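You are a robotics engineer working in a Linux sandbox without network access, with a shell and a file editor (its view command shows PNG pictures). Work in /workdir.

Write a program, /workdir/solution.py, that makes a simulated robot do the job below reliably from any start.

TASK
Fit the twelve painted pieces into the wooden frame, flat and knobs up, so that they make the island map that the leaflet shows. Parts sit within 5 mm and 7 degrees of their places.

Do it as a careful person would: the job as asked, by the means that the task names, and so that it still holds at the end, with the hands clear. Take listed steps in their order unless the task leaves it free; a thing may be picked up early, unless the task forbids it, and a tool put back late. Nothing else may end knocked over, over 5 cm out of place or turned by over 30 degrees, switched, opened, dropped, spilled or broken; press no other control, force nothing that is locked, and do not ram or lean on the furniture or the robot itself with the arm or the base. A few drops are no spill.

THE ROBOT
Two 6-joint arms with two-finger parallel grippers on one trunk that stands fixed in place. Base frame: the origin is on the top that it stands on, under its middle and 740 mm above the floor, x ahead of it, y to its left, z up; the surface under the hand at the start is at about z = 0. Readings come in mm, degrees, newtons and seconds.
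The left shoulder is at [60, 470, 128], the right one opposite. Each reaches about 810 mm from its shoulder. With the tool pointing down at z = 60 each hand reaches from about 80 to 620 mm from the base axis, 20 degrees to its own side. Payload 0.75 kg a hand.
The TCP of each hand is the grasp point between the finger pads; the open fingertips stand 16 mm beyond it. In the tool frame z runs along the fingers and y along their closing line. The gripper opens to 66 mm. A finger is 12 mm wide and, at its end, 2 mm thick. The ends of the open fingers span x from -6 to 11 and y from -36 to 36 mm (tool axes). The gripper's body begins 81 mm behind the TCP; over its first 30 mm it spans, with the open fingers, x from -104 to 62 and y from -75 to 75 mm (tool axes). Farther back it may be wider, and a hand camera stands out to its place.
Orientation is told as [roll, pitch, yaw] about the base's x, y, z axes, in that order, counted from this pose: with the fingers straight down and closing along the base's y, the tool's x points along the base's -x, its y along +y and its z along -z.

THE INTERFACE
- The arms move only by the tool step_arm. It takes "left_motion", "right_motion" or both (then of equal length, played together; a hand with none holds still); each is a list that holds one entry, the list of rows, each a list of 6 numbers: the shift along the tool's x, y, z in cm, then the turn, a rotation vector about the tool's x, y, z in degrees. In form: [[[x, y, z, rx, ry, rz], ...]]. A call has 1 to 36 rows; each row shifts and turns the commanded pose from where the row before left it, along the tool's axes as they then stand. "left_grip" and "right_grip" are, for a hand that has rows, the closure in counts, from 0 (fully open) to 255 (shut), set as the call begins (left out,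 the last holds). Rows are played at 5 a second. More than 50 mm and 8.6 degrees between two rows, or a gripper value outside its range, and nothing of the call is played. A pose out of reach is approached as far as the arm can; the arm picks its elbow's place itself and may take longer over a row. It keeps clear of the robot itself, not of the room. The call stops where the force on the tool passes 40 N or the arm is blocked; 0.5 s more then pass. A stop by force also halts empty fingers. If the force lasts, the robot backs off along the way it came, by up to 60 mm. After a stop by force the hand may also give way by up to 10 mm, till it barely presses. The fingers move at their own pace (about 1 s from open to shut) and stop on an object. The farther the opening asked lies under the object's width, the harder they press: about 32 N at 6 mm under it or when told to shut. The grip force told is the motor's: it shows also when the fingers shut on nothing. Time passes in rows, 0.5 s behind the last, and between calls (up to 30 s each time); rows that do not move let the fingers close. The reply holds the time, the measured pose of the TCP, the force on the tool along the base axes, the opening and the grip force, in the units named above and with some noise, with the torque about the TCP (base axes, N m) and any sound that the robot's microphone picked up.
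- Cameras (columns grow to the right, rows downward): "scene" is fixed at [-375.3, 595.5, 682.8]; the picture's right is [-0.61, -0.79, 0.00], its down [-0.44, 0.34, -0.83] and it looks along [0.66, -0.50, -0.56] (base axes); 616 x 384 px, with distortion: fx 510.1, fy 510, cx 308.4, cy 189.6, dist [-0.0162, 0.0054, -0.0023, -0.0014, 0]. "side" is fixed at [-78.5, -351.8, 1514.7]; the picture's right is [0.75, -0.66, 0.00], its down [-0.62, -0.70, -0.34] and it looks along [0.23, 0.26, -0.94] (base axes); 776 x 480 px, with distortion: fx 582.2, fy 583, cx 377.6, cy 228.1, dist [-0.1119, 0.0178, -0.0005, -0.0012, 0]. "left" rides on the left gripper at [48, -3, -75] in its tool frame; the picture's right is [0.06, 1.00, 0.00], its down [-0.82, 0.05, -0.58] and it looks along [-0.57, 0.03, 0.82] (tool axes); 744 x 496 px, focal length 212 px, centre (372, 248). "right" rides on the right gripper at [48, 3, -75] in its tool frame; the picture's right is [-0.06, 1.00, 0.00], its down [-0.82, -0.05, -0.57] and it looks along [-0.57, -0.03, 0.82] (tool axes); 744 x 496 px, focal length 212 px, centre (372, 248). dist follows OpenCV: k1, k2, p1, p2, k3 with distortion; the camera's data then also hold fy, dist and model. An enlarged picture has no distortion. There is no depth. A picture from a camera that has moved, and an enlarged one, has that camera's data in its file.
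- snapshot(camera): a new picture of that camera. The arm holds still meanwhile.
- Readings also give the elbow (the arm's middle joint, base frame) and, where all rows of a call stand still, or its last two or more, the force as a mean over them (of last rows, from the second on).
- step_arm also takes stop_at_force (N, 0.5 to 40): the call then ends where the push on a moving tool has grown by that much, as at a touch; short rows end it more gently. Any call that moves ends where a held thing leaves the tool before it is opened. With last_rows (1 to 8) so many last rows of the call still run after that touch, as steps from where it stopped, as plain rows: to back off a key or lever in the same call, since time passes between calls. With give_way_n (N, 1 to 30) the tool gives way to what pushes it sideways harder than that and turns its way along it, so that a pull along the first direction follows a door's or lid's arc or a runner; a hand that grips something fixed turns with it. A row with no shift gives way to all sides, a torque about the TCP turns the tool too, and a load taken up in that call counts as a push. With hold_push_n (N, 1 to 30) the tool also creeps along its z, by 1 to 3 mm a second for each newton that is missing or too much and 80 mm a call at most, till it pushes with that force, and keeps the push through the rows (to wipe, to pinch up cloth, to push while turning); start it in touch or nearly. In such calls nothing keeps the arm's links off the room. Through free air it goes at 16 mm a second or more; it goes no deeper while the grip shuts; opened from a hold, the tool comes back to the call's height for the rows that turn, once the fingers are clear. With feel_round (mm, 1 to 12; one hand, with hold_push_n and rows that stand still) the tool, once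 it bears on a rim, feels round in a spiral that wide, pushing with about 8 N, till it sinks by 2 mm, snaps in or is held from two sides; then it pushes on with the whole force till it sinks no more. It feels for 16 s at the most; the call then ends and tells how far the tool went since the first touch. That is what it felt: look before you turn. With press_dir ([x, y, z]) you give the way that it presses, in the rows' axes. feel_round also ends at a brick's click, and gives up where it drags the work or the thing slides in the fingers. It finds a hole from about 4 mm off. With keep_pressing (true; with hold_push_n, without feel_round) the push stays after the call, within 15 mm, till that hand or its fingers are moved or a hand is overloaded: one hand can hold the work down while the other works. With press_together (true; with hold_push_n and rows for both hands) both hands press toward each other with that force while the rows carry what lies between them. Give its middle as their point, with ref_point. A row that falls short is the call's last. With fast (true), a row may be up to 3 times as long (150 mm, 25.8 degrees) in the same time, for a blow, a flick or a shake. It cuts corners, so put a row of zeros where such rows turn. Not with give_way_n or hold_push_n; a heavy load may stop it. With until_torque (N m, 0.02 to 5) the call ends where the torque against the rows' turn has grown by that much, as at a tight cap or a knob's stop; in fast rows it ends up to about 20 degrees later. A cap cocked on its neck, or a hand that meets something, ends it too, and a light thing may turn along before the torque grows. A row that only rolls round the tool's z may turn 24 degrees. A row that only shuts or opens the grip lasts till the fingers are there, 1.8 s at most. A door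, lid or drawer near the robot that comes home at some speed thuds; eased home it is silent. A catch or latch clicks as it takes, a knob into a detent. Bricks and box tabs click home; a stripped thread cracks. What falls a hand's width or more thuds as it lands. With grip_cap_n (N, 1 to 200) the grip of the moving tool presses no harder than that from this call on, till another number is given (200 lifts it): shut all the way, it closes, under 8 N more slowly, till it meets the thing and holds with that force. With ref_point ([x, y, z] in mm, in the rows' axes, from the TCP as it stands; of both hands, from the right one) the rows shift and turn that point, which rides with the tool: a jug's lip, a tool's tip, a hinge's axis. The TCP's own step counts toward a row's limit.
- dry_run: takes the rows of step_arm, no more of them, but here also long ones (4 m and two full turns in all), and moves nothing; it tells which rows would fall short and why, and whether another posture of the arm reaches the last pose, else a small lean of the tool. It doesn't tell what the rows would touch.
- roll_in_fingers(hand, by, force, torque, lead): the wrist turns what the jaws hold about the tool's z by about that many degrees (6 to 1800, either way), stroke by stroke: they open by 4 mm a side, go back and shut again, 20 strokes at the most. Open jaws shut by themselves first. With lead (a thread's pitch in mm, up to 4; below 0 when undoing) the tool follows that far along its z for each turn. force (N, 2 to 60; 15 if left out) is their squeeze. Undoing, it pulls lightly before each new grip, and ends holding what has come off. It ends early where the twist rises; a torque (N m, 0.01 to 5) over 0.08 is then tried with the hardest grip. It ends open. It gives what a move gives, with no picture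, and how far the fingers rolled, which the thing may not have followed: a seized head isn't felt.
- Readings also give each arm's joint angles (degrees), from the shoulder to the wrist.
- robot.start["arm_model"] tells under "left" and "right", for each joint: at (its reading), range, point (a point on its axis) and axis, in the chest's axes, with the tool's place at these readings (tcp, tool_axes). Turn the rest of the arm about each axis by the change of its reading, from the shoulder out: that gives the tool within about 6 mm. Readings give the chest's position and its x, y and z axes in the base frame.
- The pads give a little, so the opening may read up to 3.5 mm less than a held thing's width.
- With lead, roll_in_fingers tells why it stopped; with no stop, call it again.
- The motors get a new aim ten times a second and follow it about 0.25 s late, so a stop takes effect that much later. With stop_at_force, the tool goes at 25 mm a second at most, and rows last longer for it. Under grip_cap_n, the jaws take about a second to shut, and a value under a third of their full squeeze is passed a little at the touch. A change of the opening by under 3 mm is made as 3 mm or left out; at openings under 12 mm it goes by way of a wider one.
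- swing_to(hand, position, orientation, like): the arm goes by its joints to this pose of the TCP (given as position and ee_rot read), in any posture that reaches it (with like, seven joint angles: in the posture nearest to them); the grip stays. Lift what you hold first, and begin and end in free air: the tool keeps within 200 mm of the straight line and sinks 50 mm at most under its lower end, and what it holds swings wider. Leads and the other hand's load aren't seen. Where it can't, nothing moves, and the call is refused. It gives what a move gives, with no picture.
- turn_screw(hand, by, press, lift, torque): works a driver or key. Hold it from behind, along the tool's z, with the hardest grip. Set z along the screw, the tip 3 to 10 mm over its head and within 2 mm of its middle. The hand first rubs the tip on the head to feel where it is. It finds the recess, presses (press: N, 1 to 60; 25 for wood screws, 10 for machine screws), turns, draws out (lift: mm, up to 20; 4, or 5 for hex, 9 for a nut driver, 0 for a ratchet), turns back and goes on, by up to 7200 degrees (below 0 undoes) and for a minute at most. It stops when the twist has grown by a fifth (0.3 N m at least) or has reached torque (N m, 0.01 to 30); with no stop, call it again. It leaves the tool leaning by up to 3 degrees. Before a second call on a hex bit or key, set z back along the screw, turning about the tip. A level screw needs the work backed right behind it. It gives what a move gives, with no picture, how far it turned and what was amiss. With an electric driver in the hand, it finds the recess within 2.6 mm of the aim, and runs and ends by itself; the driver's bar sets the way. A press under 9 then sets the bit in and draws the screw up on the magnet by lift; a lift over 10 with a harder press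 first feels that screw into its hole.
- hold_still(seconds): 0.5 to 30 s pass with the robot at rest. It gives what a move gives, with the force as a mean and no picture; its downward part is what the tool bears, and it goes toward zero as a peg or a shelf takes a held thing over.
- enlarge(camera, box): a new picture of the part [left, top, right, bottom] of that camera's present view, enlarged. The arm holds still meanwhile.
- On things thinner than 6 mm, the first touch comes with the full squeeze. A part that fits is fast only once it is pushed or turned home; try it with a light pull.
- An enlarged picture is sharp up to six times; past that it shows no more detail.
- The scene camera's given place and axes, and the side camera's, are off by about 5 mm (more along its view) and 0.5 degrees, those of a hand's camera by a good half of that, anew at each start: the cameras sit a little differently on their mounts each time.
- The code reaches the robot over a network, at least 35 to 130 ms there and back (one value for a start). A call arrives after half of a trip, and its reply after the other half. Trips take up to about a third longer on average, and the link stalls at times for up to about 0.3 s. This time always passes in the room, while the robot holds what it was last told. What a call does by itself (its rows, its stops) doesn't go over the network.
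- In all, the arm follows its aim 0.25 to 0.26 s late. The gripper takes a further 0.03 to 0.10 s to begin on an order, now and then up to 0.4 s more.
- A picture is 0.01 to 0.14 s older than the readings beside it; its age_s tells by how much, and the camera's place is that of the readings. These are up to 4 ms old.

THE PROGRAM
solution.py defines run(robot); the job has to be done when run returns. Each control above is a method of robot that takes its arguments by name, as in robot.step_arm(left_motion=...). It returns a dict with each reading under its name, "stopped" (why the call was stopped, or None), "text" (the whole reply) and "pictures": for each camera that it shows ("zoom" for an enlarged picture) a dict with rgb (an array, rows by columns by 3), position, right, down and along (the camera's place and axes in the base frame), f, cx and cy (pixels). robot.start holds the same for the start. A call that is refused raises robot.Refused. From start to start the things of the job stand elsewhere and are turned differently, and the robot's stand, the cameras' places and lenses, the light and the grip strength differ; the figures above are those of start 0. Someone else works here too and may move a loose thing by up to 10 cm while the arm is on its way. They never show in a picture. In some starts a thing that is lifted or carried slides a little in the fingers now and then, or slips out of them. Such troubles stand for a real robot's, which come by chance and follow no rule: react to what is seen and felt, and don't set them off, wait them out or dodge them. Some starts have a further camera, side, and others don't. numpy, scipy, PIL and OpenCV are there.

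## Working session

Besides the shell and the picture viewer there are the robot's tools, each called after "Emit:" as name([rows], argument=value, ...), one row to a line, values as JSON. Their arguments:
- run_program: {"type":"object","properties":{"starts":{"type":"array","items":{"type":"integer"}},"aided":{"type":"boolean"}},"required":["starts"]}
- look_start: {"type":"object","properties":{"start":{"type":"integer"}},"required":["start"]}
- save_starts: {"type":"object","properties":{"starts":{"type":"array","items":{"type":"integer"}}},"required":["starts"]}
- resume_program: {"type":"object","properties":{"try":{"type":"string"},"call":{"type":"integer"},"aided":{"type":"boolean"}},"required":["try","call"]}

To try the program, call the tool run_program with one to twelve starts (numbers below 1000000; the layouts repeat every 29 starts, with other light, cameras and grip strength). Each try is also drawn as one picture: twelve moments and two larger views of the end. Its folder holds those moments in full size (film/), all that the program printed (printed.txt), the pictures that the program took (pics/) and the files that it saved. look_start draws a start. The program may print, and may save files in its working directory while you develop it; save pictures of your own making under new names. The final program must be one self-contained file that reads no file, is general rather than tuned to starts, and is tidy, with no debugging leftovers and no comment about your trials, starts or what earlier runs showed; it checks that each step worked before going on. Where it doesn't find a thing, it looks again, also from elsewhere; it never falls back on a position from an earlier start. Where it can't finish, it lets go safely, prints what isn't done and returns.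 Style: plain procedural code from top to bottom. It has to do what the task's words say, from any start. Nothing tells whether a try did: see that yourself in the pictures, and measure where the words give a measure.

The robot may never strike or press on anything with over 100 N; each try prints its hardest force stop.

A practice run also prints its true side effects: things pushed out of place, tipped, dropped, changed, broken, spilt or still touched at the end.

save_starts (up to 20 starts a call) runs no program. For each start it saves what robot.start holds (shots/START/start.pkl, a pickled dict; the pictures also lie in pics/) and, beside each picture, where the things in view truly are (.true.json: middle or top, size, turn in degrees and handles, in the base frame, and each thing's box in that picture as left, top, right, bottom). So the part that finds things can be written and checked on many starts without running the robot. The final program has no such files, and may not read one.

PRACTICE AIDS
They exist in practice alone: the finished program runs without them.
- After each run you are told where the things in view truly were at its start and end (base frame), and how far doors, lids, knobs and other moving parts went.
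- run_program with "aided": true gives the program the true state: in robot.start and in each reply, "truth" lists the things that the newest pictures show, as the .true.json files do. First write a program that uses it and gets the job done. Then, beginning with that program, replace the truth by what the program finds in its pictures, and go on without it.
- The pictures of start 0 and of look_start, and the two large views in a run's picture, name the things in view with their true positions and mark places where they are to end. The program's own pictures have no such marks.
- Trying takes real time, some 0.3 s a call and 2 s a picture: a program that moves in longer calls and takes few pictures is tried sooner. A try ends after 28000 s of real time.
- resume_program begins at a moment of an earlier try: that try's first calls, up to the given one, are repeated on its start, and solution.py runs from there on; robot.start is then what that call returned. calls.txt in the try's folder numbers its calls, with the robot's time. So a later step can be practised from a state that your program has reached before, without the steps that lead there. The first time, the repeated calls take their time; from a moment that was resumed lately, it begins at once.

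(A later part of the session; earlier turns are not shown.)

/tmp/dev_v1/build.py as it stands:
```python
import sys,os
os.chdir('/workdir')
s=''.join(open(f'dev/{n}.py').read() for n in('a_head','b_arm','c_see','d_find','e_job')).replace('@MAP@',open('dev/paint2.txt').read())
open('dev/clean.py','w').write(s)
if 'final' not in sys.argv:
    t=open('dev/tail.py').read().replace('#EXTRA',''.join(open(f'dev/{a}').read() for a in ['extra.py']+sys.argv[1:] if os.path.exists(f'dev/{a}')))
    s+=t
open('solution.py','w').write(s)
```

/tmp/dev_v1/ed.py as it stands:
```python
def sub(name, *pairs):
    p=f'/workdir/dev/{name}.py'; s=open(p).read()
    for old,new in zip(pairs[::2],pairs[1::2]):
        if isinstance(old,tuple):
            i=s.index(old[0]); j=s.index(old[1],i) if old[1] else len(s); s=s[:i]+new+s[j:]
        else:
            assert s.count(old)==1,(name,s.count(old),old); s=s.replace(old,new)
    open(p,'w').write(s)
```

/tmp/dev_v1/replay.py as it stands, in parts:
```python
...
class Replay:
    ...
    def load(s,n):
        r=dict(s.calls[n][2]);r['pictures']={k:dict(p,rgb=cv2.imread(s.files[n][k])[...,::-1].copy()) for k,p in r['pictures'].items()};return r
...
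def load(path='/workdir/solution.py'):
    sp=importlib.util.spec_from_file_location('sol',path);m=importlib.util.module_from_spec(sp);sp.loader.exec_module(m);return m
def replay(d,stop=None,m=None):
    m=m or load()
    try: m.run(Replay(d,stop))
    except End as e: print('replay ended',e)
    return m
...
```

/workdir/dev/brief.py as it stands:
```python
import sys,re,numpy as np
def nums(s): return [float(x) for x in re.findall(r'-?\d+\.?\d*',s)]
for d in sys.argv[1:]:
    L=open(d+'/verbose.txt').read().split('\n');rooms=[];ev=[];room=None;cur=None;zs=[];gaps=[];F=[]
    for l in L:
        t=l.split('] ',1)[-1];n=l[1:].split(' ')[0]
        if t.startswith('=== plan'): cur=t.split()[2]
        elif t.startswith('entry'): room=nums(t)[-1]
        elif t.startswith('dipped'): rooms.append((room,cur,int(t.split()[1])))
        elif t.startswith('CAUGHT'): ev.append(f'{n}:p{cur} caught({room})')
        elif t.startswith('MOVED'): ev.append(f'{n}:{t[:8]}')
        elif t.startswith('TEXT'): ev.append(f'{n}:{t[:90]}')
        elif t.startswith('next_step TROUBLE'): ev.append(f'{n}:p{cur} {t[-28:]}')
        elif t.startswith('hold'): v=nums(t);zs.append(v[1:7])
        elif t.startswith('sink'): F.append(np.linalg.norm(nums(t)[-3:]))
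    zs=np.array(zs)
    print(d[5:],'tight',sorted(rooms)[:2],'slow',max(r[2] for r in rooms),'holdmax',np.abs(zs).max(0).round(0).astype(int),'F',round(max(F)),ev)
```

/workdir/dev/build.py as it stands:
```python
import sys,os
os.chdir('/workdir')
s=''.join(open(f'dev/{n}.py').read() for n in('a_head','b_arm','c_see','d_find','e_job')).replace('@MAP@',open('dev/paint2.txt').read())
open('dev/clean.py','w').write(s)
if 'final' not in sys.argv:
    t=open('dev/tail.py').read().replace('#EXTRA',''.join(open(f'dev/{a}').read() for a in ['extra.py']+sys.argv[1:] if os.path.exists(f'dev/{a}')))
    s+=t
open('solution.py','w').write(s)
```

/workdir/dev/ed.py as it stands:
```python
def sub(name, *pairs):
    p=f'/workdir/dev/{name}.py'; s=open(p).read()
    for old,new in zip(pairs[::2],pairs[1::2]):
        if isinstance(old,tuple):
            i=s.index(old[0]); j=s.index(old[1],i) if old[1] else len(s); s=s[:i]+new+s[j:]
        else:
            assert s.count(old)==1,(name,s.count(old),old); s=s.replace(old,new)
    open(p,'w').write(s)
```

```bash
cd /workdir && python3 dev/brief.py runs/031_*; grep -n "not where it was" -B14 -A22 runs/031_start103/verbose.txt | cut -c1-170 | head -70
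```

```text
031_start103 tight [(0.18, '8', 132), (0.53, '10', 71)] slow 132 holdmax [2 1 3 1 1 1] F 14 ['147:TEXT make_room 0 [0, 1, 2, 3, 4, 5, 6, 7, 8, 9, 11, 10]', '338:MOVED 3 ', '713:p8 ed: does not go into its gap', '766:TEXT make_room 8 [8, 9, 11, 10]', '817:p8 he frame is not where it was', '870:TEXT make_room 8 [8, 9, 11, 10]', '1196:p10 ed: does not go into its gap', '1256:TEXT make_room 10 [9, 10]']
031_start104 tight [(-0.09, '10', 44), (0.12, '8', 19)] slow 44 holdmax [1 0 2 2 2 0] F 11 ['141:TEXT make_room 0 [0, 1, 2, 3, 4, 5, 6, 7, 8, 9, 11, 10]', '716:p8 ed: does not go into its gap', '771:TEXT make_room 8 [8, 9, 11, 10]', '959:p10 ed: does not go into its gap', '1019:TEXT make_room 10 [10]']
510-[792 585s]   fit_piece 8 (array([250.08,  14.97,  31.84, -90.49,   0.62]), 629, 0.97)
511-[792 585s] hold 12.1 [ 0.76 -0.15 -0.3  -0.15 -0.06 -0.06]
512-[792 585s] tray [304.34 -61.87   0.1  -90.24   0.04]
513-[792 585s] piece in tray [-0.06 -0.65 15.67 -0.26  0.58]
514-[792 586s] entry [ 1.2 -0.6  0.   0.   0. ] 0.32
515-[810 595s] settle True 18 0.25 [-0.23  0.08  0.   -0.29  0.03  0.05] -0.57
516-[813 597s]   fit_piece 8 (array([250.61,  14.44,  28.62, -90.34,   0.85]), 631, 0.97)
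517-[813 597s] hold 12.1 [ 0.77 -0.14 -0.3  -0.14 -0.14 -0.03]
518-[813 598s] tray [304.61 -61.82  -0.05 -90.3    0.02]
519-[813 598s] piece in tray [ 0.62 -0.46 12.7  -0.04  0.87]
520-[813 598s] entry [ 1.  -0.6  0.   0.   0. ] 0.28
521-[814 599s] settle True 1 0.25 [ 0.16 -0.07  0.   -0.2   0.11  0.11] 1.57
522-[817 601s]   fit_piece 8 (array([250.82,  15.4 ,  30.71, -90.42,   0.96]), 631, 0.97)
523-[817 601s] hold 12.1 [ 0.77 -0.14 -0.3  -0.13 -0.11 -0.02]
524:[817 601s] see_tray TROUBLE the frame is not where it was
525:[817 601s] see_work TROUBLE the frame is not where it was
526:[817 601s] dip_into_gap TROUBLE the frame is not where it was
527:[817 601s] dip_into_gap TROUBLE the frame is not where it was
528:[817 601s] fit_in TROUBLE the frame is not where it was
529:[817 601s] next_step TROUBLE the frame is not where it was
530-[817 601s] ATTEMPT FAILED
531-[824 607s]   fit_piece 8 (array([ 250.24, -359.7 ,   61.32, -179.96,    0.23]), 643, 0.98)
532-[824 607s] hold 12.1 [ 0.73 -0.07 -0.19  0.08  0.11  0.04]
533-[826 608s] settle True 1 1.5 [ 1.01  0.73  0.    0.32 -0.17  0.04] 2.36
534-[830 610s] sink 4 0.99 [-3.3, -3.0, 13.3]
535-[840 616s] match_frame 0.7 [306. -60.   0. -90.   0.]
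536-[840 616s] sight_frame (array([303.89, -61.84,  -0.34, -90.32,   0.05]), 1257, 0.77) [0.23 0.09 0.31 0.21 0.1  0.07]
537-[845 620s] tray [304.46 -61.21   0.27 -90.23   0.08]
538-[845 620s]   fit_piece 0 (array([361.94,  22.09,  16.88, -90.24,   0.24]), 254, 0.97)
539-[845 620s] lies_home 0 True [-0.89  0.75  0.47 -0.01  0.16] packed [-0.9  0.9]
540-[845 620s] seats [(0, [-0.9, 0.8, 0.0]), (1, [-1.8, 0.7, -0.0]), (2, [-2.6, 0.9, 0.0]), (3, [0.1, 0.8, 0.0]), (4, [-1.0, -1.7, -0.1]), (5, [-1.3, 1.2, 0.0]), (6, [-2.
541-[848 621s] tray [304.5  -61.3    0.16 -90.24   0.05]
542-[848 621s]   fit_piece 1 (array([353.76, -27.66,  16.29, -90.27,   0.36]), 559, 0.99)
543-[848 621s] lies_home 1 True [-1.79  0.73  0.07 -0.03  0.31] packed [-1.2  0.9]
544-[848 621s] seats [(0, [-1.0, 0.9, 0.1]), (1, [-1.8, 0.7, -0.0]), (2, [-2.6, 0.8, -0.0]), (3, [0.1, 0.8, 0.0]), (4, [-1.0, -1.7, -0.0]), (5, [-1.4, 1.2, 0.0]), (6, [-2
545-[851 623s] tray [304.28 -61.26   0.14 -90.25   0.01]
546-[851 623s]   fit_piece 4 (array([304.45,  24.11,  16.41, -90.15,   0.65]), 394, 0.98)
547-[851 623s] lies_home 4 True [-0.96 -1.62  0.27  0.09  0.65] packed [-0.9  1.4]
548-[851 623s] seats [(0, [-0.9, 1.0, -0.1]), (1, [-1.7, 0.9, -0.0]), (2, [-2.6, 0.8, -0.0]), (3, [0.1, 0.8, 0.0]), (4, [-0.9, -1.6, 0.1]), (5, [-1.3, 1.3, 0.0]), (6, [-2
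549-[854 625s] tray [304.35 -61.32   0.03 -90.27   0.02]
550-[854 625s]   fit_piece 5 (array([299.12, -32.34,  16.53, -90.2 ,   0.16]), 533, 0.98)
551-[854 625s] lies_home 5 True [-1.4   1.2   0.51  0.07  0.16] packed [0.1 1.9]
```

```bash
cd /workdir && ls runs/031_start103/pics | wc -l; ls runs/031_start103/pics | grep png | sed -n 1,5p; sed -n 810,820p runs/031_start103/calls.txt | cut -c1-150; cat dev/pics.py | head -30; ls dev
```

```text
824
000_left.png
000_right.png
000_scene.png
000_side.png
008_left.png
810 800.2 s step_arm
811 801.0 s step_arm
812 801.2 s snapshot
813 801.3 s enlarge
814 802.9 s step_arm
815 803.8 s step_arm
816 803.9 s snapshot
817 804.1 s enlarge
818 805.1 s step_arm
819 805.5 s dry_run
820 805.6 s dry_run
import sys;sys.path.insert(0,'/workdir/dev')
from replay import *
from show import *
r=Replay(sys.argv[1]);ims=[]
for n in map(int,sys.argv[2:]):
    n=min((k for k in r.files if k>=n));im=next(iter(r.load(n)['pictures'].values()))['rgb'].copy()
    cv2.putText(im,str(n),(5,20),0,.6,(255,255,255),2);ims.append(im)
save('a.png',tile(ims,2))
a_head.py
an2.py
an4.py
an5.py
an6.py
b_arm.py
ba1.py
ba2.py
ba3.py
brief.py
build.py
c_see.py
clean.py
cmap.py
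col.py
crowd.py
d_find.py
drop.py
e_job.py
ed.py
exp1.py
exp2.py
fr1.py
geo.py
joints.py
leaf.py
leanset.py
lf2.py
lib0.py
loose.py
mont.py
mosaic.npy
mosaic.py
obs1.pkl
obs2.pkl
obs3.pkl
ov.py
ovl.py
paint.txt
paint2.txt
pics.py
plans.py
probe.py
reach.py
replay.py
rooms.py
seeds.npy
seeds2.npy
show.py
slides.py
stats.py
tail.py
tips.py
trays.py
truth.py
vis0.py
voro.py
```

```bash
cd /workdir && cat dev/replay.py | head -70; python3 dev/pics.py runs/031_start103 812 813 816 817; ls view | head
```

```text
import sys,pickle,glob,cv2,numpy as np,importlib.util,os,re
class Refused(Exception): pass
class End(BaseException): pass
class Replay:
    Refused=Refused
    def __init__(s,d,stop=None):
        s.d=d;s.calls=pickle.load(open(d+'/calls.pkl','rb'));s.n=0;s.stop=stop or len(s.calls)-1
        files=sorted(glob.glob(d+'/pics/*.png'),key=lambda f:int(os.path.basename(f).split('_')[0]))
        groups={}
        for f in files: groups.setdefault(int(os.path.basename(f).split('_')[0]),{})[os.path.basename(f)[:-4].split('_',1)[1]]=f
        order=[n for n,c in enumerate(s.calls) if isinstance(c[2],dict) and c[2]['pictures']]
        s.files=dict(zip(order,[groups[k] for k in sorted(groups)]));s.start=s.load(0)
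    def load(s,n):
        r=dict(s.calls[n][2]);r['pictures']={k:dict(p,rgb=cv2.imread(s.files[n][k])[...,::-1].copy()) for k,p in r['pictures'].items()};return r
    def __getattr__(s,name):
        def call(**kw):
            s.n+=1
            if s.n>s.stop or s.calls[s.n][0]!=name: raise End(f'{s.n} {name}')
            if isinstance(s.calls[s.n][2],str): raise Refused(s.calls[s.n][2])
            return s.load(s.n)
        return call
def load(path='/workdir/solution.py'):
    sp=importlib.util.spec_from_file_location('sol',path);m=importlib.util.module_from_spec(sp);sp.loader.exec_module(m);return m
def replay(d,stop=None,m=None):
    m=m or load()
    try: m.run(Replay(d,stop))
    except End as e: print('replay ended',e)
    return m
if __name__=='__main__':
    m=replay(sys.argv[1],int(sys.argv[2]) if len(sys.argv)>2 else None);print('\n'.join(m._VERB))
a.png
b.png
big.png
leaf.png
m_right_a.jpg
m_right_b.jpg
m_scene_a.jpg
m_scene_b.jpg
m_side_a.jpg
m_side_b.jpg
```

View /workdir/view/a.png

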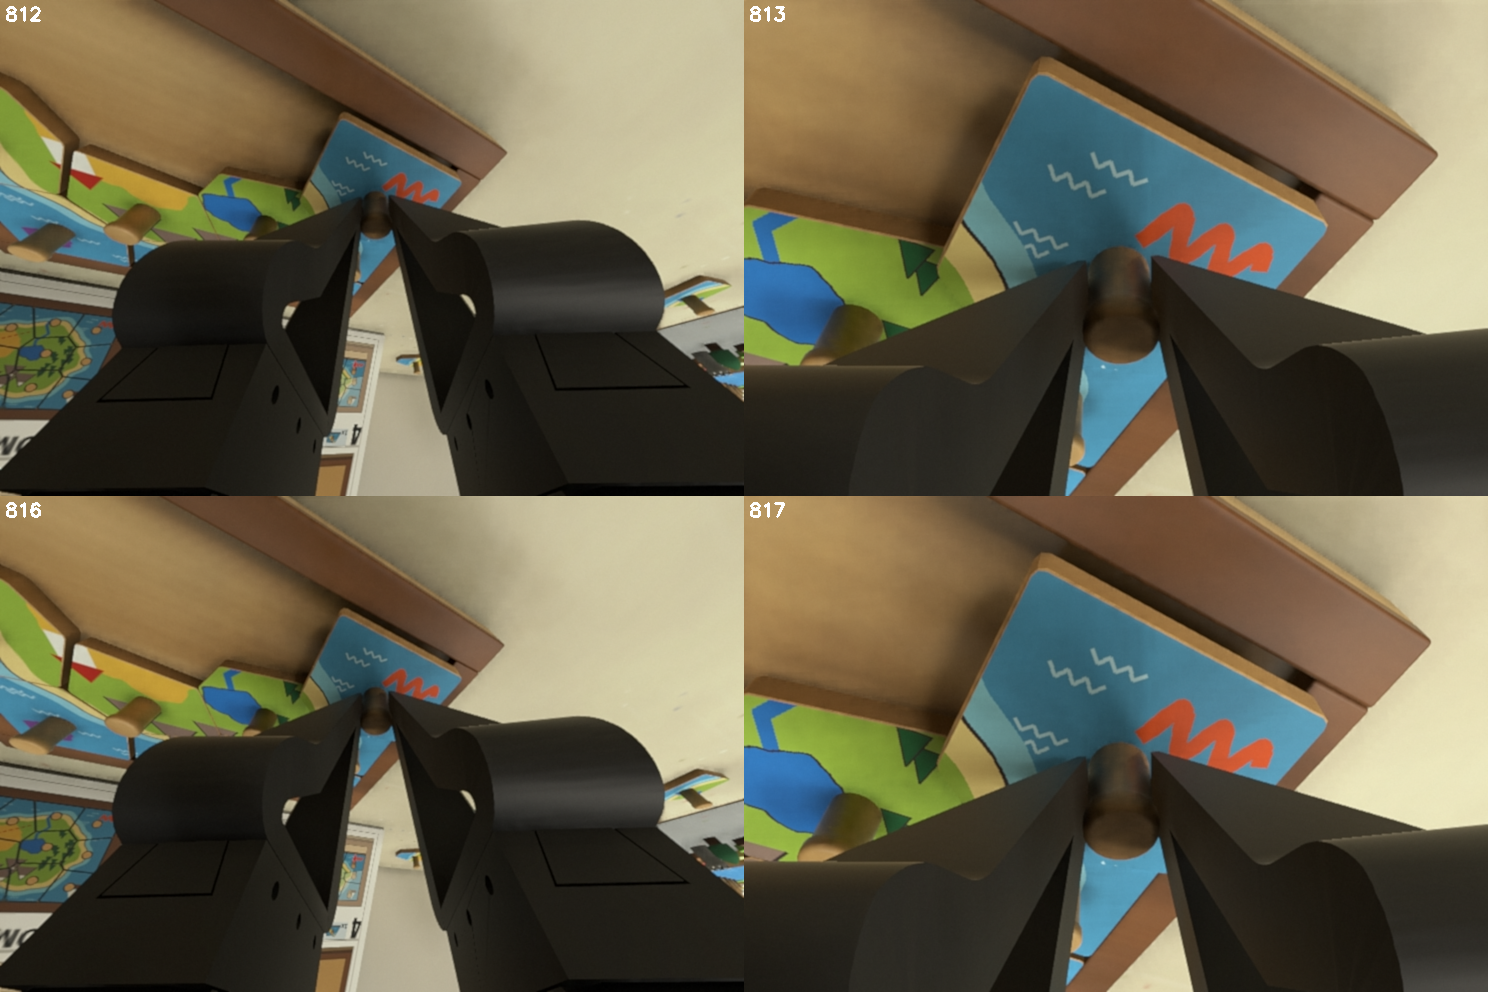

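```bash
cd /workdir && cat > dev/rimq.py <<'EOF'
import sys;sys.path.insert(0,'/workdir/dev')
from replay import *
m=load();out=[]
f=m.fit
def g(pics,marks,body,spread,reaches):
    r=f(pics,marks,body,spread,reaches)
    if tuple(reaches)==(6,3.5,2,1.2): out.append((m._N[0],int(r.count),round(float(r.share),2)))
    return r
m.fit=g
replay(sys.argv[1],int(sys.argv[2]) if len(sys.argv)>2 else None,m)
print(sorted(out,key=lambda o:o[2])[:12]);print(sorted(out,key=lambda o:o[1])[:12]);print(out[-10:])
EOF
time python3 dev/rimq.py runs/031_start103 818
```

```text
Trouble: injected: does not go into its gap
Trouble: the frame is not where it was
replay ended 819 dry_run
[(817, 54, 0.4), (792, 124, 0.69), (788, 229, 0.78), (813, 108, 0.85), (691, 459, 0.89), (625, 99, 0.96), (741, 681, 0.97), (744, 539, 0.97), (266, 172, 0.98), (453, 258, 0.98), (462, 187, 0.98), (536, 202, 0.98)]
[(817, 54, 0.4), (625, 99, 0.96), (813, 108, 0.85), (792, 124, 0.69), (676, 147, 1.0), (314, 159, 1.0), (669, 162, 0.98), (665, 167, 0.98), (266, 172, 0.98), (546, 175, 0.99), (309, 181, 1.0), (621, 182, 0.98)]
[(747, 577, 0.99), (750, 485, 0.99), (757, 507, 0.99), (760, 552, 1.0), (763, 389, 1.0), (766, 478, 1.0), (788, 229, 0.78), (792, 124, 0.69), (813, 108, 0.85), (817, 54, 0.4)]
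real	1m11.473s
user	1m11.352s
sys	0m0.300s
```

```bash
cd /workdir && cat > /tmp/e.py <<'EOF'
import sys; sys.path.insert(0,'/workdir/dev')
from ed import sub
sub('e_job',
'''    """Run a step; returns whether it went without trouble."""''',
'''    """Run a step; returns whether it went without trouble. A picture or a posture that gives
    no usable numbers counts as trouble too."""''',
'''    except (Trouble, job.robot.Refused) as trouble:''',
'''    except (Trouble, job.robot.Refused, ValueError, cv2.error) as trouble:''')
EOF
python3 /tmp/e.py && python3 dev/build.py final && cmp dev/clean.py solution.py && awk 'length>100{print FNR": "length}' solution.py
python3 - <<'EOF'
import ast,re,builtins
src=open('/workdir/solution.py').read();t=ast.parse(src)
names=[n.id for n in ast.walk(t) if isinstance(n,ast.Name) and isinstance(n.ctx,ast.Load)]
top=[]
for n in t.body:
    if isinstance(n,(ast.FunctionDef,ast.ClassDef)): top.append(n.name)
    elif isinstance(n,ast.Assign): top+=[x.id for tg in n.targets for x in ast.walk(tg) if isinstance(x,ast.Name)]
    elif isinstance(n,(ast.Import,ast.ImportFrom)): top+=[(a.asname or a.name) for a in n.names]
print('unused top',[x for x in top if x not in names])
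for f in ast.walk(t):
    if isinstance(f,ast.FunctionDef):
        L={n.id for n in ast.walk(f) if isinstance(n,ast.Name) and isinstance(n.ctx,ast.Load)}
        S={n.id for n in ast.walk(f) if isinstance(n,ast.Name) and isinstance(n.ctx,ast.Store)}|{a.arg for g in ast.walk(f) if isinstance(g,(ast.FunctionDef,ast.Lambda)) for a in g.args.args+([g.args.vararg] if g.args.vararg else [])}|{g.name for g in ast.walk(f) if isinstance(g,ast.FunctionDef) and g is not f}|{h.name for h in ast.walk(f) if isinstance(h,ast.ExceptHandler)}
        u=[x for x in S-L if x!='_']; und=[x for x in L-S if x not in top and not hasattr(builtins,x)]
        if u or und: print(f.name,'unused',u,'undefined',und)
print(re.findall(r'open\(|pickle|imread|imwrite|truth|debug|TODO',src))
EOF
cp solution.py dev/final_v1.py
```

```text
unused top ['moved_marks', 'run']
miss_of unused ['arm'] undefined []
see_hold unused ['job'] undefined []
leg unused [] undefined ['known', 'arm', 'margin', 'job']
residuals unused [] undefined ['job', 'spread']
[]
```

Emit:
run_program(starts=[1000,1001,1002,1003,1004,1005,1006,1007,1008,1009,1010,1011])

```text
start 1000: the program ran to its end; ended at 836 s after 984 calls; force stops 0; side effects: none; picture: runs/032_start1000/film.png
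truly, at the start (base frame, mm): map piece middle [367.0, -251.0, 14.0], turned 71.0 degrees; map piece middle [172.0, 182.0, 14.0], turned -3.0 degrees; map piece middle [438.0, -335.0, 14.0], turned -8.0 degrees; map piece middle [416.0, 211.0, 14.0], turned -11.0 degrees; map piece middle [138.0, -243.0, 14.0], turned -120.0 degrees; map piece middle [292.0, 517.0, 14.0], turned -123.0 degrees; map piece middle [198.0, 290.0, 14.0], turned -78.0 degrees; map piece middle [402.0, -430.0, 14.0], turned -72.0 degrees; map piece middle [192.0, -90.0, 14.0], turned -150.0 degrees; map piece middle [480.0, 432.0, 14.0], turned -161.0 degrees; map piece middle [325.0, 267.0, 14.0], turned 0.0 degrees; map piece middle [208.0, -422.0, 14.0], turned 157.0 degrees
truly, at the end (base frame, mm): map piece middle [413.0, 70.0, 30.0], turned -90.0 degrees; map piece middle [408.0, 21.0, 30.0], turned -90.0 degrees; map piece middle [414.0, -31.0, 30.0], turned -90.0 degrees; map piece middle [409.0, -88.0, 30.0], turned -90.0 degrees; map piece middle [358.0, 71.0, 30.0], turned -90.0 degrees; map piece middle [351.0, 17.0, 30.0], turned -90.0 degrees; map piece middle [373.0, -44.0, 30.0], turned -90.0 degrees; map piece middle [352.0, -91.0, 30.0], turned -90.0 degrees; map piece middle [305.0, 66.0, 30.0], turned -90.0 degrees; map piece middle [301.0, 5.0, 30.0], turned -90.0 degrees; map piece middle [311.0, -41.0, 30.0], turned -90.0 degrees; map piece middle [299.0, -87.0, 30.0], turned -90.0 degrees; model tree middle [277.0, 788.0, 22.0], turned -90.0 degrees; model tree middle [337.0, 788.0, 22.0], turned -90.0 degrees; model tree middle [397.0, 788.0, 22.0], turned -90.0 degrees; model tree middle [457.0, 788.0, 22.0], turned -90.0 degrees
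Trouble: the frame is not where it was
All twelve pieces lie in place.

start 1001: the program ran to its end; ended at 853 s after 948 calls; force stops 0; side effects: none; picture: runs/032_start1001/film.png
truly, at the start (base frame, mm): map piece middle [503.0, -360.0, 14.0], turned 162.0 degrees; map piece middle [372.0, 307.0, 14.0], turned -34.0 degrees; map piece middle [341.0, -593.0, 14.0], turned 136.0 degrees; map piece middle [363.0, 146.0, 14.0], turned 60.0 degrees; map piece middle [328.0, -364.0, 14.0], turned -175.0 degrees; map piece middle [383.0, 411.0, 14.0], turned -51.0 degrees; map piece middle [234.0, 127.0, 14.0], turned 30.0 degrees; map piece middle [600.0, -413.0, 14.0], turned 81.0 degrees; map piece middle [425.0, -249.0, 14.0], turned -95.0 degrees; map piece middle [153.0, 246.0, 14.0], turned 111.0 degrees; map piece middle [570.0, 323.0, 14.0], turned -129.0 degrees; map piece middle [204.0, -241.0, 14.0], turned 0.0 degrees; puzzle frame middle [357.0, -60.0, 12.0], turned -90.0 degrees; map puzzle leaflet middle [628.0, -37.0, 133.0], turned -91.0 degrees
truly, at the end (base frame, mm): map piece middle [413.0, 22.0, 30.0], turned -90.0 degrees; map piece middle [408.0, -27.0, 30.0], turned -90.0 degrees; map piece middle [414.0, -78.0, 30.0], turned -90.0 degrees; map piece middle [408.0, -137.0, 30.0], turned -90.0 degrees; map piece middle [358.0, 23.0, 30.0], turned -90.0 degrees; map piece middle [351.0, -31.0, 30.0], turned -90.0 degrees; map piece middle [373.0, -91.0, 30.0], turned -90.0 degrees; map piece middle [352.0, -142.0, 30.0], turned -90.0 degrees; map piece middle [307.0, 17.0, 30.0], turned -90.0 degrees; map piece middle [301.0, -44.0, 30.0], turned -90.0 degrees; map piece middle [311.0, -89.0, 30.0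], turned -90.0 degrees; map piece middle [300.0, -136.0, 30.0], turned -90.0 degrees; model tree middle [277.0, 738.0, 22.0], turned -90.0 degrees; model tree middle [337.0, 738.0, 22.0], turned -90.0 degrees; model tree middle [397.0, 738.0, 22.0], turned -90.0 degrees; model tree middle [457.0, 738.0, 22.0], turned -90.0 degrees
All twelve pieces lie in place.

start 1002: the program ran to its end; ended at 904 s after 1060 calls; force stops 0; side effects: none; picture: runs/032_start1002/film.png
truly, at the start (base frame, mm): map piece middle [235.0, -255.0, 14.0], turned 20.0 degrees; map piece middle [340.0, 321.0, 14.0], turned 152.0 degrees; map piece middle [248.0, -490.0, 14.0], turned 131.0 degrees; map piece middle [345.0, 150.0, 14.0], turned -7.0 degrees; map piece middle [356.0, -363.0, 14.0], turned -113.0 degrees; map piece middle [107.0, 338.0, 14.0], turned -163.0 degrees; map piece middle [206.0, 191.0, 14.0], turned -72.0 degrees; map piece middle [570.0, -350.0, 14.0], turned 159.0 degrees; map piece middle [264.0, -367.0, 14.0], turned -11.0 degrees; map piece middle [234.0, 410.0, 14.0], turned 18.0 degrees; map piece middle [571.0, 265.0, 14.0], turned 4.0 degrees; map piece middle [322.0, -264.0, 14.0], turned -66.0 degrees; puzzle frame middle [307.0, -60.0, 12.0], turned -90.0 degrees; map puzzle leaflet middle [576.0, -60.0, 133.0], turned -90.0 degrees
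truly, at the end (base frame, mm): map piece middle [363.0, 22.0, 30.0], turned -90.0 degrees; map piece middle [358.0, -27.0, 30.0], turned -90.0 degrees; map piece middle [364.0, -78.0, 30.0], turned -90.0 degrees; map piece middle [359.0, -137.0, 30.0], turned -90.0 degrees; map piece middle [308.0, 23.0, 30.0], turned -90.0 degrees; map piece middle [301.0, -32.0, 30.0], turned -90.0 degrees; map piece middle [323.0, -91.0, 30.0], turned -90.0 degrees; map piece middle [302.0, -141.0, 30.0], turned -90.0 degrees; map piece middle [256.0, 17.0, 30.0], turned -90.0 degrees; map piece middle [251.0, -43.0, 30.0], turned -90.0 degrees; map piece middle [261.0, -89.0, 30.0], turned -90.0 degrees; map piece middle [249.0, -137.0, 30.0], turned -90.0 degrees; model tree middle [287.0, 738.0, 22.0], turned -90.0 degrees; model tree middle [347.0, 738.0, 22.0], turned -90.0 degrees; model tree middle [227.0, 738.0, 22.0], turned -90.0 degrees; model tree middle [407.0, 738.0, 22.0], turned -90.0 degrees
All twelve pieces lie in place.

start 1003: the program ran to its end; ended at 894 s after 914 calls; force stops 0; side effects: none; picture: runs/032_start1003/film.png
truly, at the start (base frame, mm): map piece middle [324.0, -530.0, 14.0], turned -61.0 degrees; map piece middle [564.0, 299.0, 14.0], turned -7.0 degrees; map piece middle [192.0, -477.0, 14.0], turned -155.0 degrees; map piece middle [408.0, 188.0, 14.0], turned -2.0 degrees; map piece middle [506.0, -414.0, 14.0], turned -56.0 degrees; map piece middle [193.0, 472.0, 14.0], turned -92.0 degrees; map piece middle [87.0, 78.0, 14.0], turned -166.0 degrees; map piece middle [376.0, -248.0, 14.0], turned -6.0 degrees; map piece middle [73.0, -126.0, 14.0], turned 14.0 degrees; map piece middle [358.0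, 462.0, 14.0], turned 114.0 degrees; map piece middle [306.0, 259.0, 14.0], turned 102.0 degrees; map piece middle [94.0, -225.0, 14.0], turned 162.0 degrees; puzzle frame middle [307.0, -10.0, 12.0], turned -90.0 degrees; map puzzle leaflet middle [565.0, -106.0, 133.0], turned -87.0 degrees
truly, at the end (base frame, mm): map piece middle [363.0, 71.0, 30.0], turned -90.0 degrees; map piece middle [358.0, 22.0, 30.0], turned -90.0 degrees; map piece middle [364.0, -30.0, 30.0], turned -90.0 degrees; map piece middle [358.0, -87.0, 30.0], turned -90.0 degrees; map piece middle [308.0, 72.0, 30.0], turned -90.0 degrees; map piece middle [301.0, 17.0, 30.0], turned -90.0 degrees; map piece middle [323.0, -43.0, 30.0], turned -90.0 degrees; map piece middle [302.0, -92.0, 30.0], turned -90.0 degrees; map piece middle [256.0, 66.0, 30.0], turned -90.0 degrees; map piece middle [251.0, 5.0, 30.0], turned -90.0 degrees; map piece middle [260.0, -40.0, 30.0], turned -90.0 degrees; map piece middle [249.0, -87.0, 30.0], turned -90.0 degrees; model tree middle [287.0, 788.0, 22.0], turned -90.0 degrees; model tree middle [347.0, 788.0, 22.0], turned -90.0 degrees; model tree middle [227.0, 788.0, 22.0], turned -90.0 degrees; model tree middle [407.0, 788.0, 22.0], turned -90.0 degrees
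All twelve pieces lie in place.

start 1004: the program ran to its end; ended at 971 s after 1082 calls; force stops 0; side effects: none; picture: runs/032_start1004/film.png
truly, at the start (base frame, mm): map piece middle [470.0, -324.0, 14.0], turned 176.0 degrees; map piece middle [309.0, 208.0, 14.0], turned -44.0 degrees; map piece middle [570.0, -406.0, 14.0], turned 45.0 degrees; map piece middle [435.0, 186.0, 14.0], turned -109.0 degrees; map piece middle [324.0, -390.0, 14.0], turned 82.0 degrees; map piece middle [278.0, 314.0, 14.0], turned -164.0 degrees; map piece middle [127.0, 196.0, 14.0], turned 82.0 degrees; map piece middle [146.0, -267.0, 14.0], turned -25.0 degrees; map piece middle [394.0, -219.0, 14.0], turned -84.0 degrees; map piece middle [282.0, 412.0, 14.0], turned 25.0 degrees; map piece middle [537.0, 283.0, 14.0], turned 6.0 degrees; map piece middle [125.0, -57.0, 14.0], turned -24.0 degrees; puzzle frame middle [357.0, -10.0, 12.0], turned -90.0 degrees; map puzzle leaflet middle [594.0, -18.0, 133.0], turned -92.0 degrees
truly, at the end (base frame, mm): map piece middle [413.0, 71.0, 30.0], turned -90.0 degrees; map piece middle [408.0, 23.0, 30.0], turned -90.0 degrees; map piece middle [414.0, -28.0, 30.0], turned -90.0 degrees; map piece middle [408.0, -88.0, 30.0], turned -90.0 degrees; map piece middle [357.0, 73.0, 30.0], turned -90.0 degrees; map piece middle [351.0, 18.0, 30.0], turned -90.0 degrees; map piece middle [373.0, -43.0, 30.0], turned -90.0 degrees; map piece middle [352.0, -91.0, 30.0], turned -90.0 degrees; map piece middle [305.0, 66.0, 30.0], turned -90.0 degrees; map piece middle [301.0, 5.0, 30.0], turned -90.0 degrees; map piece middle [310.0, -41.0, 30.0], turned -90.0 degrees; map piece middle [299.0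, -86.0, 30.0], turned -90.0 degrees; model tree middle [337.0, 788.0, 22.0], turned -90.0 degrees; model tree middle [277.0, 788.0, 22.0], turned -90.0 degrees; model tree middle [397.0, 788.0, 22.0], turned -90.0 degrees; model tree middle [457.0, 788.0, 22.0], turned -90.0 degrees
Trouble: piece 3 of row 1 is not held by its knob
All twelve pieces lie in place.

start 1005: the program ran to its end; ended at 720 s after 867 calls; force stops 0; side effects: none; picture: runs/032_start1005/film.png
truly, at the start (base frame, mm): map piece middle [156.0, -197.0, 14.0], turned -120.0 degrees; map piece middle [296.0, 255.0, 14.0], turned 168.0 degrees; map piece middle [316.0, -542.0, 14.0], turned 86.0 degrees; map piece middle [298.0, 128.0, 14.0], turned 17.0 degrees; map piece middle [425.0, -495.0, 14.0], turned 39.0 degrees; map piece middle [271.0, 342.0, 14.0], turned -178.0 degrees; map piece middle [119.0, 75.0, 14.0], turned -83.0 degrees; map piece middle [216.0, -439.0, 14.0], turned -44.0 degrees; map piece middle [318.0, -408.0, 14.0], turned -150.0 degrees; map piece middle [382.0, 354.0, 14.0], turned -86.0 degrees; map piece middle [477.0, 190.0, 14.0], turned -132.0 degrees; map piece middle [149.0, -101.0, 14.0], turned -72.0 degrees; puzzle frame middle [307.0, -60.0, 12.0], turned -90.0 degrees; map puzzle leaflet middle [536.0, -88.0, 133.0], turned -91.0 degrees
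truly, at the end (base frame, mm): map piece middle [363.0, 22.0, 30.0], turned -90.0 degrees; map piece middle [358.0, -27.0, 30.0], turned -90.0 degrees; map piece middle [364.0, -78.0, 30.0], turned -90.0 degrees; map piece middle [358.0, -135.0, 30.0], turned -90.0 degrees; map piece middle [308.0, 23.0, 30.0], turned -90.0 degrees; map piece middle [301.0, -32.0, 30.0], turned -90.0 degrees; map piece middle [322.0, -91.0, 30.0], turned -90.0 degrees; map piece middle [302.0, -140.0, 30.0], turned -90.0 degrees; map piece middle [258.0, 17.0, 30.0], turned -90.0 degrees; map piece middle [251.0, -43.0, 30.0], turned -90.0 degrees; map piece middle [262.0, -89.0, 30.0], turned -91.0 degrees; map piece middle [249.0, -136.0, 30.0], turned -90.0 degrees; model tree middle [347.0, 738.0, 22.0], turned -90.0 degrees; model tree middle [407.0, 738.0, 22.0], turned -90.0 degrees; castle tower middle [317.0, 800.0, 21.0], turned -90.0 degrees; model lighthouse middle [377.0, 800.0, 29.0], turned -90.0 degrees
All twelve pieces lie in place.

start 1006: the program ran to its end; ended at 838 s after 950 calls; force stops 0; side effects: none; picture: runs/032_start1006/film.png
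truly, at the start (base frame, mm): map piece middle [489.0, -536.0, 14.0], turned -24.0 degrees; map piece middle [220.0, 463.0, 14.0], turned 30.0 degrees; map piece middle [222.0, -327.0, 14.0], turned -113.0 degrees; map piece middle [407.0, 222.0, 14.0], turned 30.0 degrees; map piece middle [282.0, -220.0, 14.0], turned 45.0 degrees; map piece middle [146.0, 250.0, 14.0], turned 86.0 degrees; map piece middle [578.0, 318.0, 14.0], turned 155.0 degrees; map piece middle [431.0, -375.0, 14.0], turned 15.0 degrees; map piece middle [392.0, -211.0, 14.0], turned 148.0 degrees; map piece middle [250.0, 213.0, 14.0], turned 131.0 degrees; map piece middle [375.0, 428.0, 14.0], turned -75.0 degrees; map piece middle [522.0, -281.0, 14.0], turned -26.0 degrees; puzzle frame middle [357.0, -10.0, 12.0], turned -90.0 degrees; map puzzle leaflet middle [583.0, 41.0, 133.0], turned -93.0 degrees
truly, at the end (base frame, mm): map piece middle [413.0, 71.0, 30.0], turned -90.0 degrees; map piece middle [408.0, 23.0, 30.0], turned -90.0 degrees; map piece middle [414.0, -28.0, 30.0], turned -90.0 degrees; map piece middle [408.0, -89.0, 30.0], turned -90.0 degrees; map piece middle [357.0, 73.0, 30.0], turned -90.0 degrees; map piece middle [351.0, 17.0, 30.0], turned -90.0 degrees; map piece middle [373.0, -43.0, 30.0], turned -90.0 degrees; map piece middle [351.0, -92.0, 30.0], turned -90.0 degrees; map piece middle [305.0, 66.0, 30.0], turned -90.0 degrees; map piece middle [301.0, 5.0, 30.0], turned -90.0 degrees; map piece middle [310.0, -41.0, 30.0], turned -90.0 degrees; map piece middle [300.0, -87.0, 30.0], turned -90.0 degrees; model tree middle [337.0, 788.0, 22.0], turned -90.0 degrees; model tree middle [277.0, 788.0, 22.0], turned -90.0 degrees; model tree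 middle [397.0, 788.0, 22.0], turned -90.0 degrees; model tree middle [457.0, 788.0, 22.0], turned -90.0 degrees
All twelve pieces lie in place.

start 1007: the program ran to its end; ended at 927 s after 977 calls; force stops 0; side effects: none; picture: runs/032_start1007/film.png
truly, at the start (base frame, mm): map piece middle [386.0, -338.0, 14.0], turned -75.0 degrees; map piece middle [222.0, 273.0, 14.0], turned -44.0 degrees; map piece middle [555.0, -337.0, 14.0], turned 114.0 degrees; map piece middle [453.0, 200.0, 14.0], turned 98.0 degrees; map piece middle [216.0, -356.0, 14.0], turned 94.0 degrees; map piece middle [246.0, 421.0, 14.0], turned -169.0 degrees; map piece middle [580.0, 221.0, 14.0], turned -100.0 degrees; map piece middle [361.0, -215.0, 14.0], turned 94.0 degrees; map piece middle [257.0, -229.0, 14.0], turned 36.0 degrees; map piece middle [487.0, 439.0, 14.0], turned -97.0 degrees; map piece middle [365.0, 251.0, 14.0], turned 175.0 degrees; map piece middle [191.0, 97.0, 14.0], turned 111.0 degrees; puzzle frame middle [357.0, -10.0, 12.0], turned -90.0 degrees; map puzzle leaflet middle [629.0, -49.0, 133.0], turned -88.0 degrees
truly, at the end (base frame, mm): map piece middle [413.0, 71.0, 30.0], turned -90.0 degrees; map piece middle [408.0, 22.0, 30.0], turned -90.0 degrees; map piece middle [414.0, -29.0, 30.0], turned -90.0 degrees; map piece middle [408.0, -88.0, 30.0], turned -90.0 degrees; map piece middle [358.0, 72.0, 30.0], turned -90.0 degrees; map piece middle [351.0, 17.0, 30.0], turned -90.0 degrees; map piece middle [373.0, -43.0, 30.0], turned -90.0 degrees; map piece middle [352.0, -92.0, 30.0], turned -90.0 degrees; map piece middle [305.0, 66.0, 30.0], turned -90.0 degrees; map piece middle [301.0,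 5.0, 30.0], turned -90.0 degrees; map piece middle [310.0, -40.0, 30.0], turned -90.0 degrees; map piece middle [299.0, -87.0, 30.0], turned -90.0 degrees; model tree middle [277.0, 788.0, 22.0], turned -90.0 degrees; model tree middle [337.0, 788.0, 22.0], turned -90.0 degrees; model tree middle [397.0, 788.0, 22.0], turned -90.0 degrees; model tree middle [457.0, 788.0, 22.0], turned -90.0 degrees
All twelve pieces lie in place.

start 1008: the program ran to its end; ended at 822 s after 924 calls; force stops 0; side effects: none; picture: runs/032_start1008/film.png
truly, at the start (base frame, mm): map piece middle [381.0, -205.0, 14.0], turned -141.0 degrees; map piece middle [256.0, 233.0, 14.0], turned 177.0 degrees; map piece middle [266.0, -244.0, 14.0], turned 95.0 degrees; map piece middle [410.0, 210.0, 14.0], turned 35.0 degrees; map piece middle [582.0, -300.0, 14.0], turned 4.0 degrees; map piece middle [159.0, 309.0, 14.0], turned -113.0 degrees; map piece middle [103.0, 39.0, 14.0], turned 56.0 degrees; map piece middle [185.0, -384.0, 14.0], turned -25.0 degrees; map piece middle [160.0, -148.0, 14.0], turned -151.0 degrees; map piece middle [526.0, 340.0, 14.0], turned -23.0 degrees; map piece middle [406.0, 325.0, 14.0], turned -106.0 degrees; map piece middle [325.0, -457.0, 14.0], turned 112.0 degrees; puzzle frame middle [357.0, -10.0, 12.0], turned -90.0 degrees; map puzzle leaflet middle [612.0, -5.0, 133.0], turned -92.0 degrees
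truly, at the end (base frame, mm): map piece middle [413.0, 71.0, 30.0], turned -90.0 degrees; map piece middle [408.0, 23.0, 30.0], turned -90.0 degrees; map piece middle [414.0, -29.0, 30.0], turned -90.0 degrees; map piece middle [408.0, -87.0, 30.0], turned -90.0 degrees; map piece middle [358.0, 73.0, 30.0], turned -90.0 degrees; map piece middle [351.0, 17.0, 30.0], turned -90.0 degrees; map piece middle [373.0, -43.0, 30.0], turned -90.0 degrees; map piece middle [351.0, -92.0, 30.0], turned -90.0 degrees; map piece middle [307.0, 66.0, 30.0], turned -90.0 degrees; map piece middle [301.0, 5.0, 30.0], turned -90.0 degrees; map piece middle [310.0, -41.0, 30.0], turned -90.0 degrees; map piece middle [299.0, -86.0, 30.0], turned -90.0 degrees; model tree middle [337.0, 788.0, 22.0], turned -90.0 degrees; model tree middle [277.0, 788.0, 22.0], turned -90.0 degrees; model tree middle [397.0, 788.0, 22.0], turned -90.0 degrees; model tree middle [457.0, 788.0, 22.0], turned -90.0 degrees
All twelve pieces lie in place.

start 1009: the program ran to its end; ended at 898 s after 952 calls; force stops 0; side effects: none; picture: runs/032_start1009/film.png
truly, at the start (base frame, mm): map piece middle [330.0, -199.0, 14.0], turned -13.0 degrees; map piece middle [359.0, 185.0, 14.0], turned -99.0 degrees; map piece middle [315.0, -353.0, 14.0], turned -131.0 degrees; map piece middle [463.0, 173.0, 14.0], turned 159.0 degrees; map piece middle [602.0, -421.0, 14.0], turned -53.0 degrees; map piece middle [464.0, 307.0, 14.0], turned -49.0 degrees; map piece middle [286.0, 326.0, 14.0], turned 27.0 degrees; map piece middle [415.0, -488.0, 14.0], turned 121.0 degrees; map piece middle [468.0, -352.0, 14.0], turned 106.0 degrees; map piece middle [466.0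, 439.0, 14.0], turned -144.0 degrees; map piece middle [119.0, 17.0, 14.0], turned -156.0 degrees; map piece middle [183.0, -160.0, 14.0], turned 84.0 degrees; puzzle frame middle [357.0, -10.0, 12.0], turned -90.0 degrees; map puzzle leaflet middle [619.0, -34.0, 133.0], turned -91.0 degrees
truly, at the end (base frame, mm): map piece middle [413.0, 71.0, 30.0], turned -90.0 degrees; map piece middle [408.0, 21.0, 30.0], turned -90.0 degrees; map piece middle [414.0, -30.0, 30.0], turned -90.0 degrees; map piece middle [409.0, -88.0, 30.0], turned -90.0 degrees; map piece middle [358.0, 72.0, 30.0], turned -90.0 degrees; map piece middle [350.0, 16.0, 30.0], turned -90.0 degrees; map piece middle [373.0, -44.0, 30.0], turned -90.0 degrees; map piece middle [352.0, -92.0, 30.0], turned -90.0 degrees; map piece middle [306.0, 66.0, 30.0], turned -90.0 degrees; map piece middle [301.0, 5.0, 30.0], turned -90.0 degrees; map piece middle [311.0, -41.0, 30.0], turned -90.0 degrees; map piece middle [299.0, -87.0, 30.0], turned -90.0 degrees; model tree middle [337.0, 788.0, 22.0], turned -90.0 degrees; model tree middle [277.0, 788.0, 22.0], turned -90.0 degrees; model tree middle [397.0, 788.0, 22.0], turned -90.0 degrees; model tree middle [457.0, 788.0, 22.0], turned -90.0 degrees
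All twelve pieces lie in place.

start 1010: the program ran to its end; ended at 847 s after 926 calls; force stops 0; side effects: none; picture: runs/032_start1010/film.png
truly, at the start (base frame, mm): map piece middle [402.0, -208.0, 14.0], turned -124.0 degrees; map piece middle [282.0, 333.0, 14.0], turned 111.0 degrees; map piece middle [189.0, -467.0, 14.0], turned 76.0 degrees; map piece middle [392.0, 203.0, 14.0], turned -16.0 degrees; map piece middle [515.0, -297.0, 14.0], turned -32.0 degrees; map piece middle [266.0, 477.0, 14.0], turned 170.0 degrees; map piece middle [213.0, 188.0, 14.0], turned 82.0 degrees; map piece middle [487.0, -415.0, 14.0], turned -48.0 degrees; map piece middle [149.0, -135.0, 14.0], turned -89.0 degrees; map piece middle [561.0, 332.0, 14.0], turned -121.0 degrees; map piece middle [411.0, 313.0, 14.0], turned -111.0 degrees; map piece middle [236.0, -240.0, 14.0], turned 173.0 degrees; puzzle frame middle [357.0, -10.0, 12.0], turned -90.0 degrees; map puzzle leaflet middle [604.0, 25.0, 133.0], turned -90.0 degrees
truly, at the end (base frame, mm): map piece middle [413.0, 71.0, 30.0], turned -90.0 degrees; map piece middle [408.0, 23.0, 30.0], turned -90.0 degrees; map piece middle [414.0, -29.0, 30.0], turned -90.0 degrees; map piece middle [408.0, -87.0, 30.0], turned -90.0 degrees; map piece middle [358.0, 73.0, 30.0], turned -90.0 degrees; map piece middle [351.0, 18.0, 30.0], turned -90.0 degrees; map piece middle [372.0, -42.0, 30.0], turned -90.0 degrees; map piece middle [352.0, -92.0, 30.0], turned -90.0 degrees; map piece middle [305.0, 66.0, 30.0], turned -90.0 degrees; map piece middle [301.0, 6.0, 30.0], turned -90.0 degrees; map piece middle [310.0, -41.0, 30.0], turned -90.0 degrees; map piece middle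 [299.0, -87.0, 30.0], turned -90.0 degrees; model tree middle [337.0, 788.0, 22.0], turned -90.0 degrees; model tree middle [277.0, 788.0, 22.0], turned -90.0 degrees; model tree middle [397.0, 788.0, 22.0], turned -90.0 degrees; model tree middle [457.0, 788.0, 22.0], turned -90.0 degrees
All twelve pieces lie in place.

start 1011: the program ran to its end; ended at 940 s after 1024 calls; force stops 0; side effects: none; picture: runs/032_start1011/film.png
truly, at the start (base frame, mm): map piece middle [200.0, -306.0, 14.0], turned 12.0 degrees; map piece middle [119.0, 312.0, 14.0], turned 47.0 degrees; map piece middle [300.0, -528.0, 14.0], turned 17.0 degrees; map piece middle [399.0, 145.0, 14.0], turned 10.0 degrees; map piece middle [291.0, -375.0, 14.0], turned 41.0 degrees; map piece middle [258.0, 392.0, 14.0], turned 31.0 degrees; map piece middle [332.0, 255.0, 14.0], turned -57.0 degrees; map piece middle [431.0, -469.0, 14.0], turned -55.0 degrees; map piece middle [457.0, -351.0, 14.0], turned -88.0 degrees; map piece middle [442.0, 392.0, 14.0], turned -6.0 degrees; map piece middle [482.0, 239.0, 14.0], turned 85.0 degrees; map piece middle [360.0, -280.0, 14.0], turned -69.0 degrees; puzzle frame middle [307.0, -60.0, 12.0], turned -90.0 degrees; map puzzle leaflet middle [566.0, -76.0, 133.0], turned -89.0 degrees
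truly, at the end (base frame, mm): map piece middle [363.0, 22.0, 30.0], turned -90.0 degrees; map piece middle [358.0, -26.0, 30.0], turned -90.0 degrees; map piece middle [364.0, -77.0, 30.0], turned -90.0 degrees; map piece middle [359.0, -138.0, 30.0], turned -90.0 degrees; map piece middle [307.0, 23.0, 30.0], turned -90.0 degrees; map piece middle [301.0, -31.0, 30.0], turned -90.0 degrees; map piece middle [323.0, -91.0, 30.0], turned -90.0 degrees; map piece middle [302.0, -141.0, 30.0], turned -90.0 degrees; map piece middle [256.0, 17.0, 30.0], turned -90.0 degrees; map piece middle [251.0, -43.0, 30.0], turned -90.0 degrees; map piece middle [261.0, -89.0, 30.0], turned -90.0 degrees; map piece middle [251.0, -135.0, 30.0], turned -90.0 degrees; model tree middle [287.0, 738.0, 22.0], turned -90.0 degrees; model tree middle [347.0, 738.0, 22.0], turned -90.0 degrees; model tree middle [227.0, 738.0, 22.0], turned -90.0 degrees; model tree middle [407.0, 738.0, 22.0], turned -90.0 degrees
Trouble: piece 2 of row 2 is not held by its knob
All twelve pieces lie in place.
```

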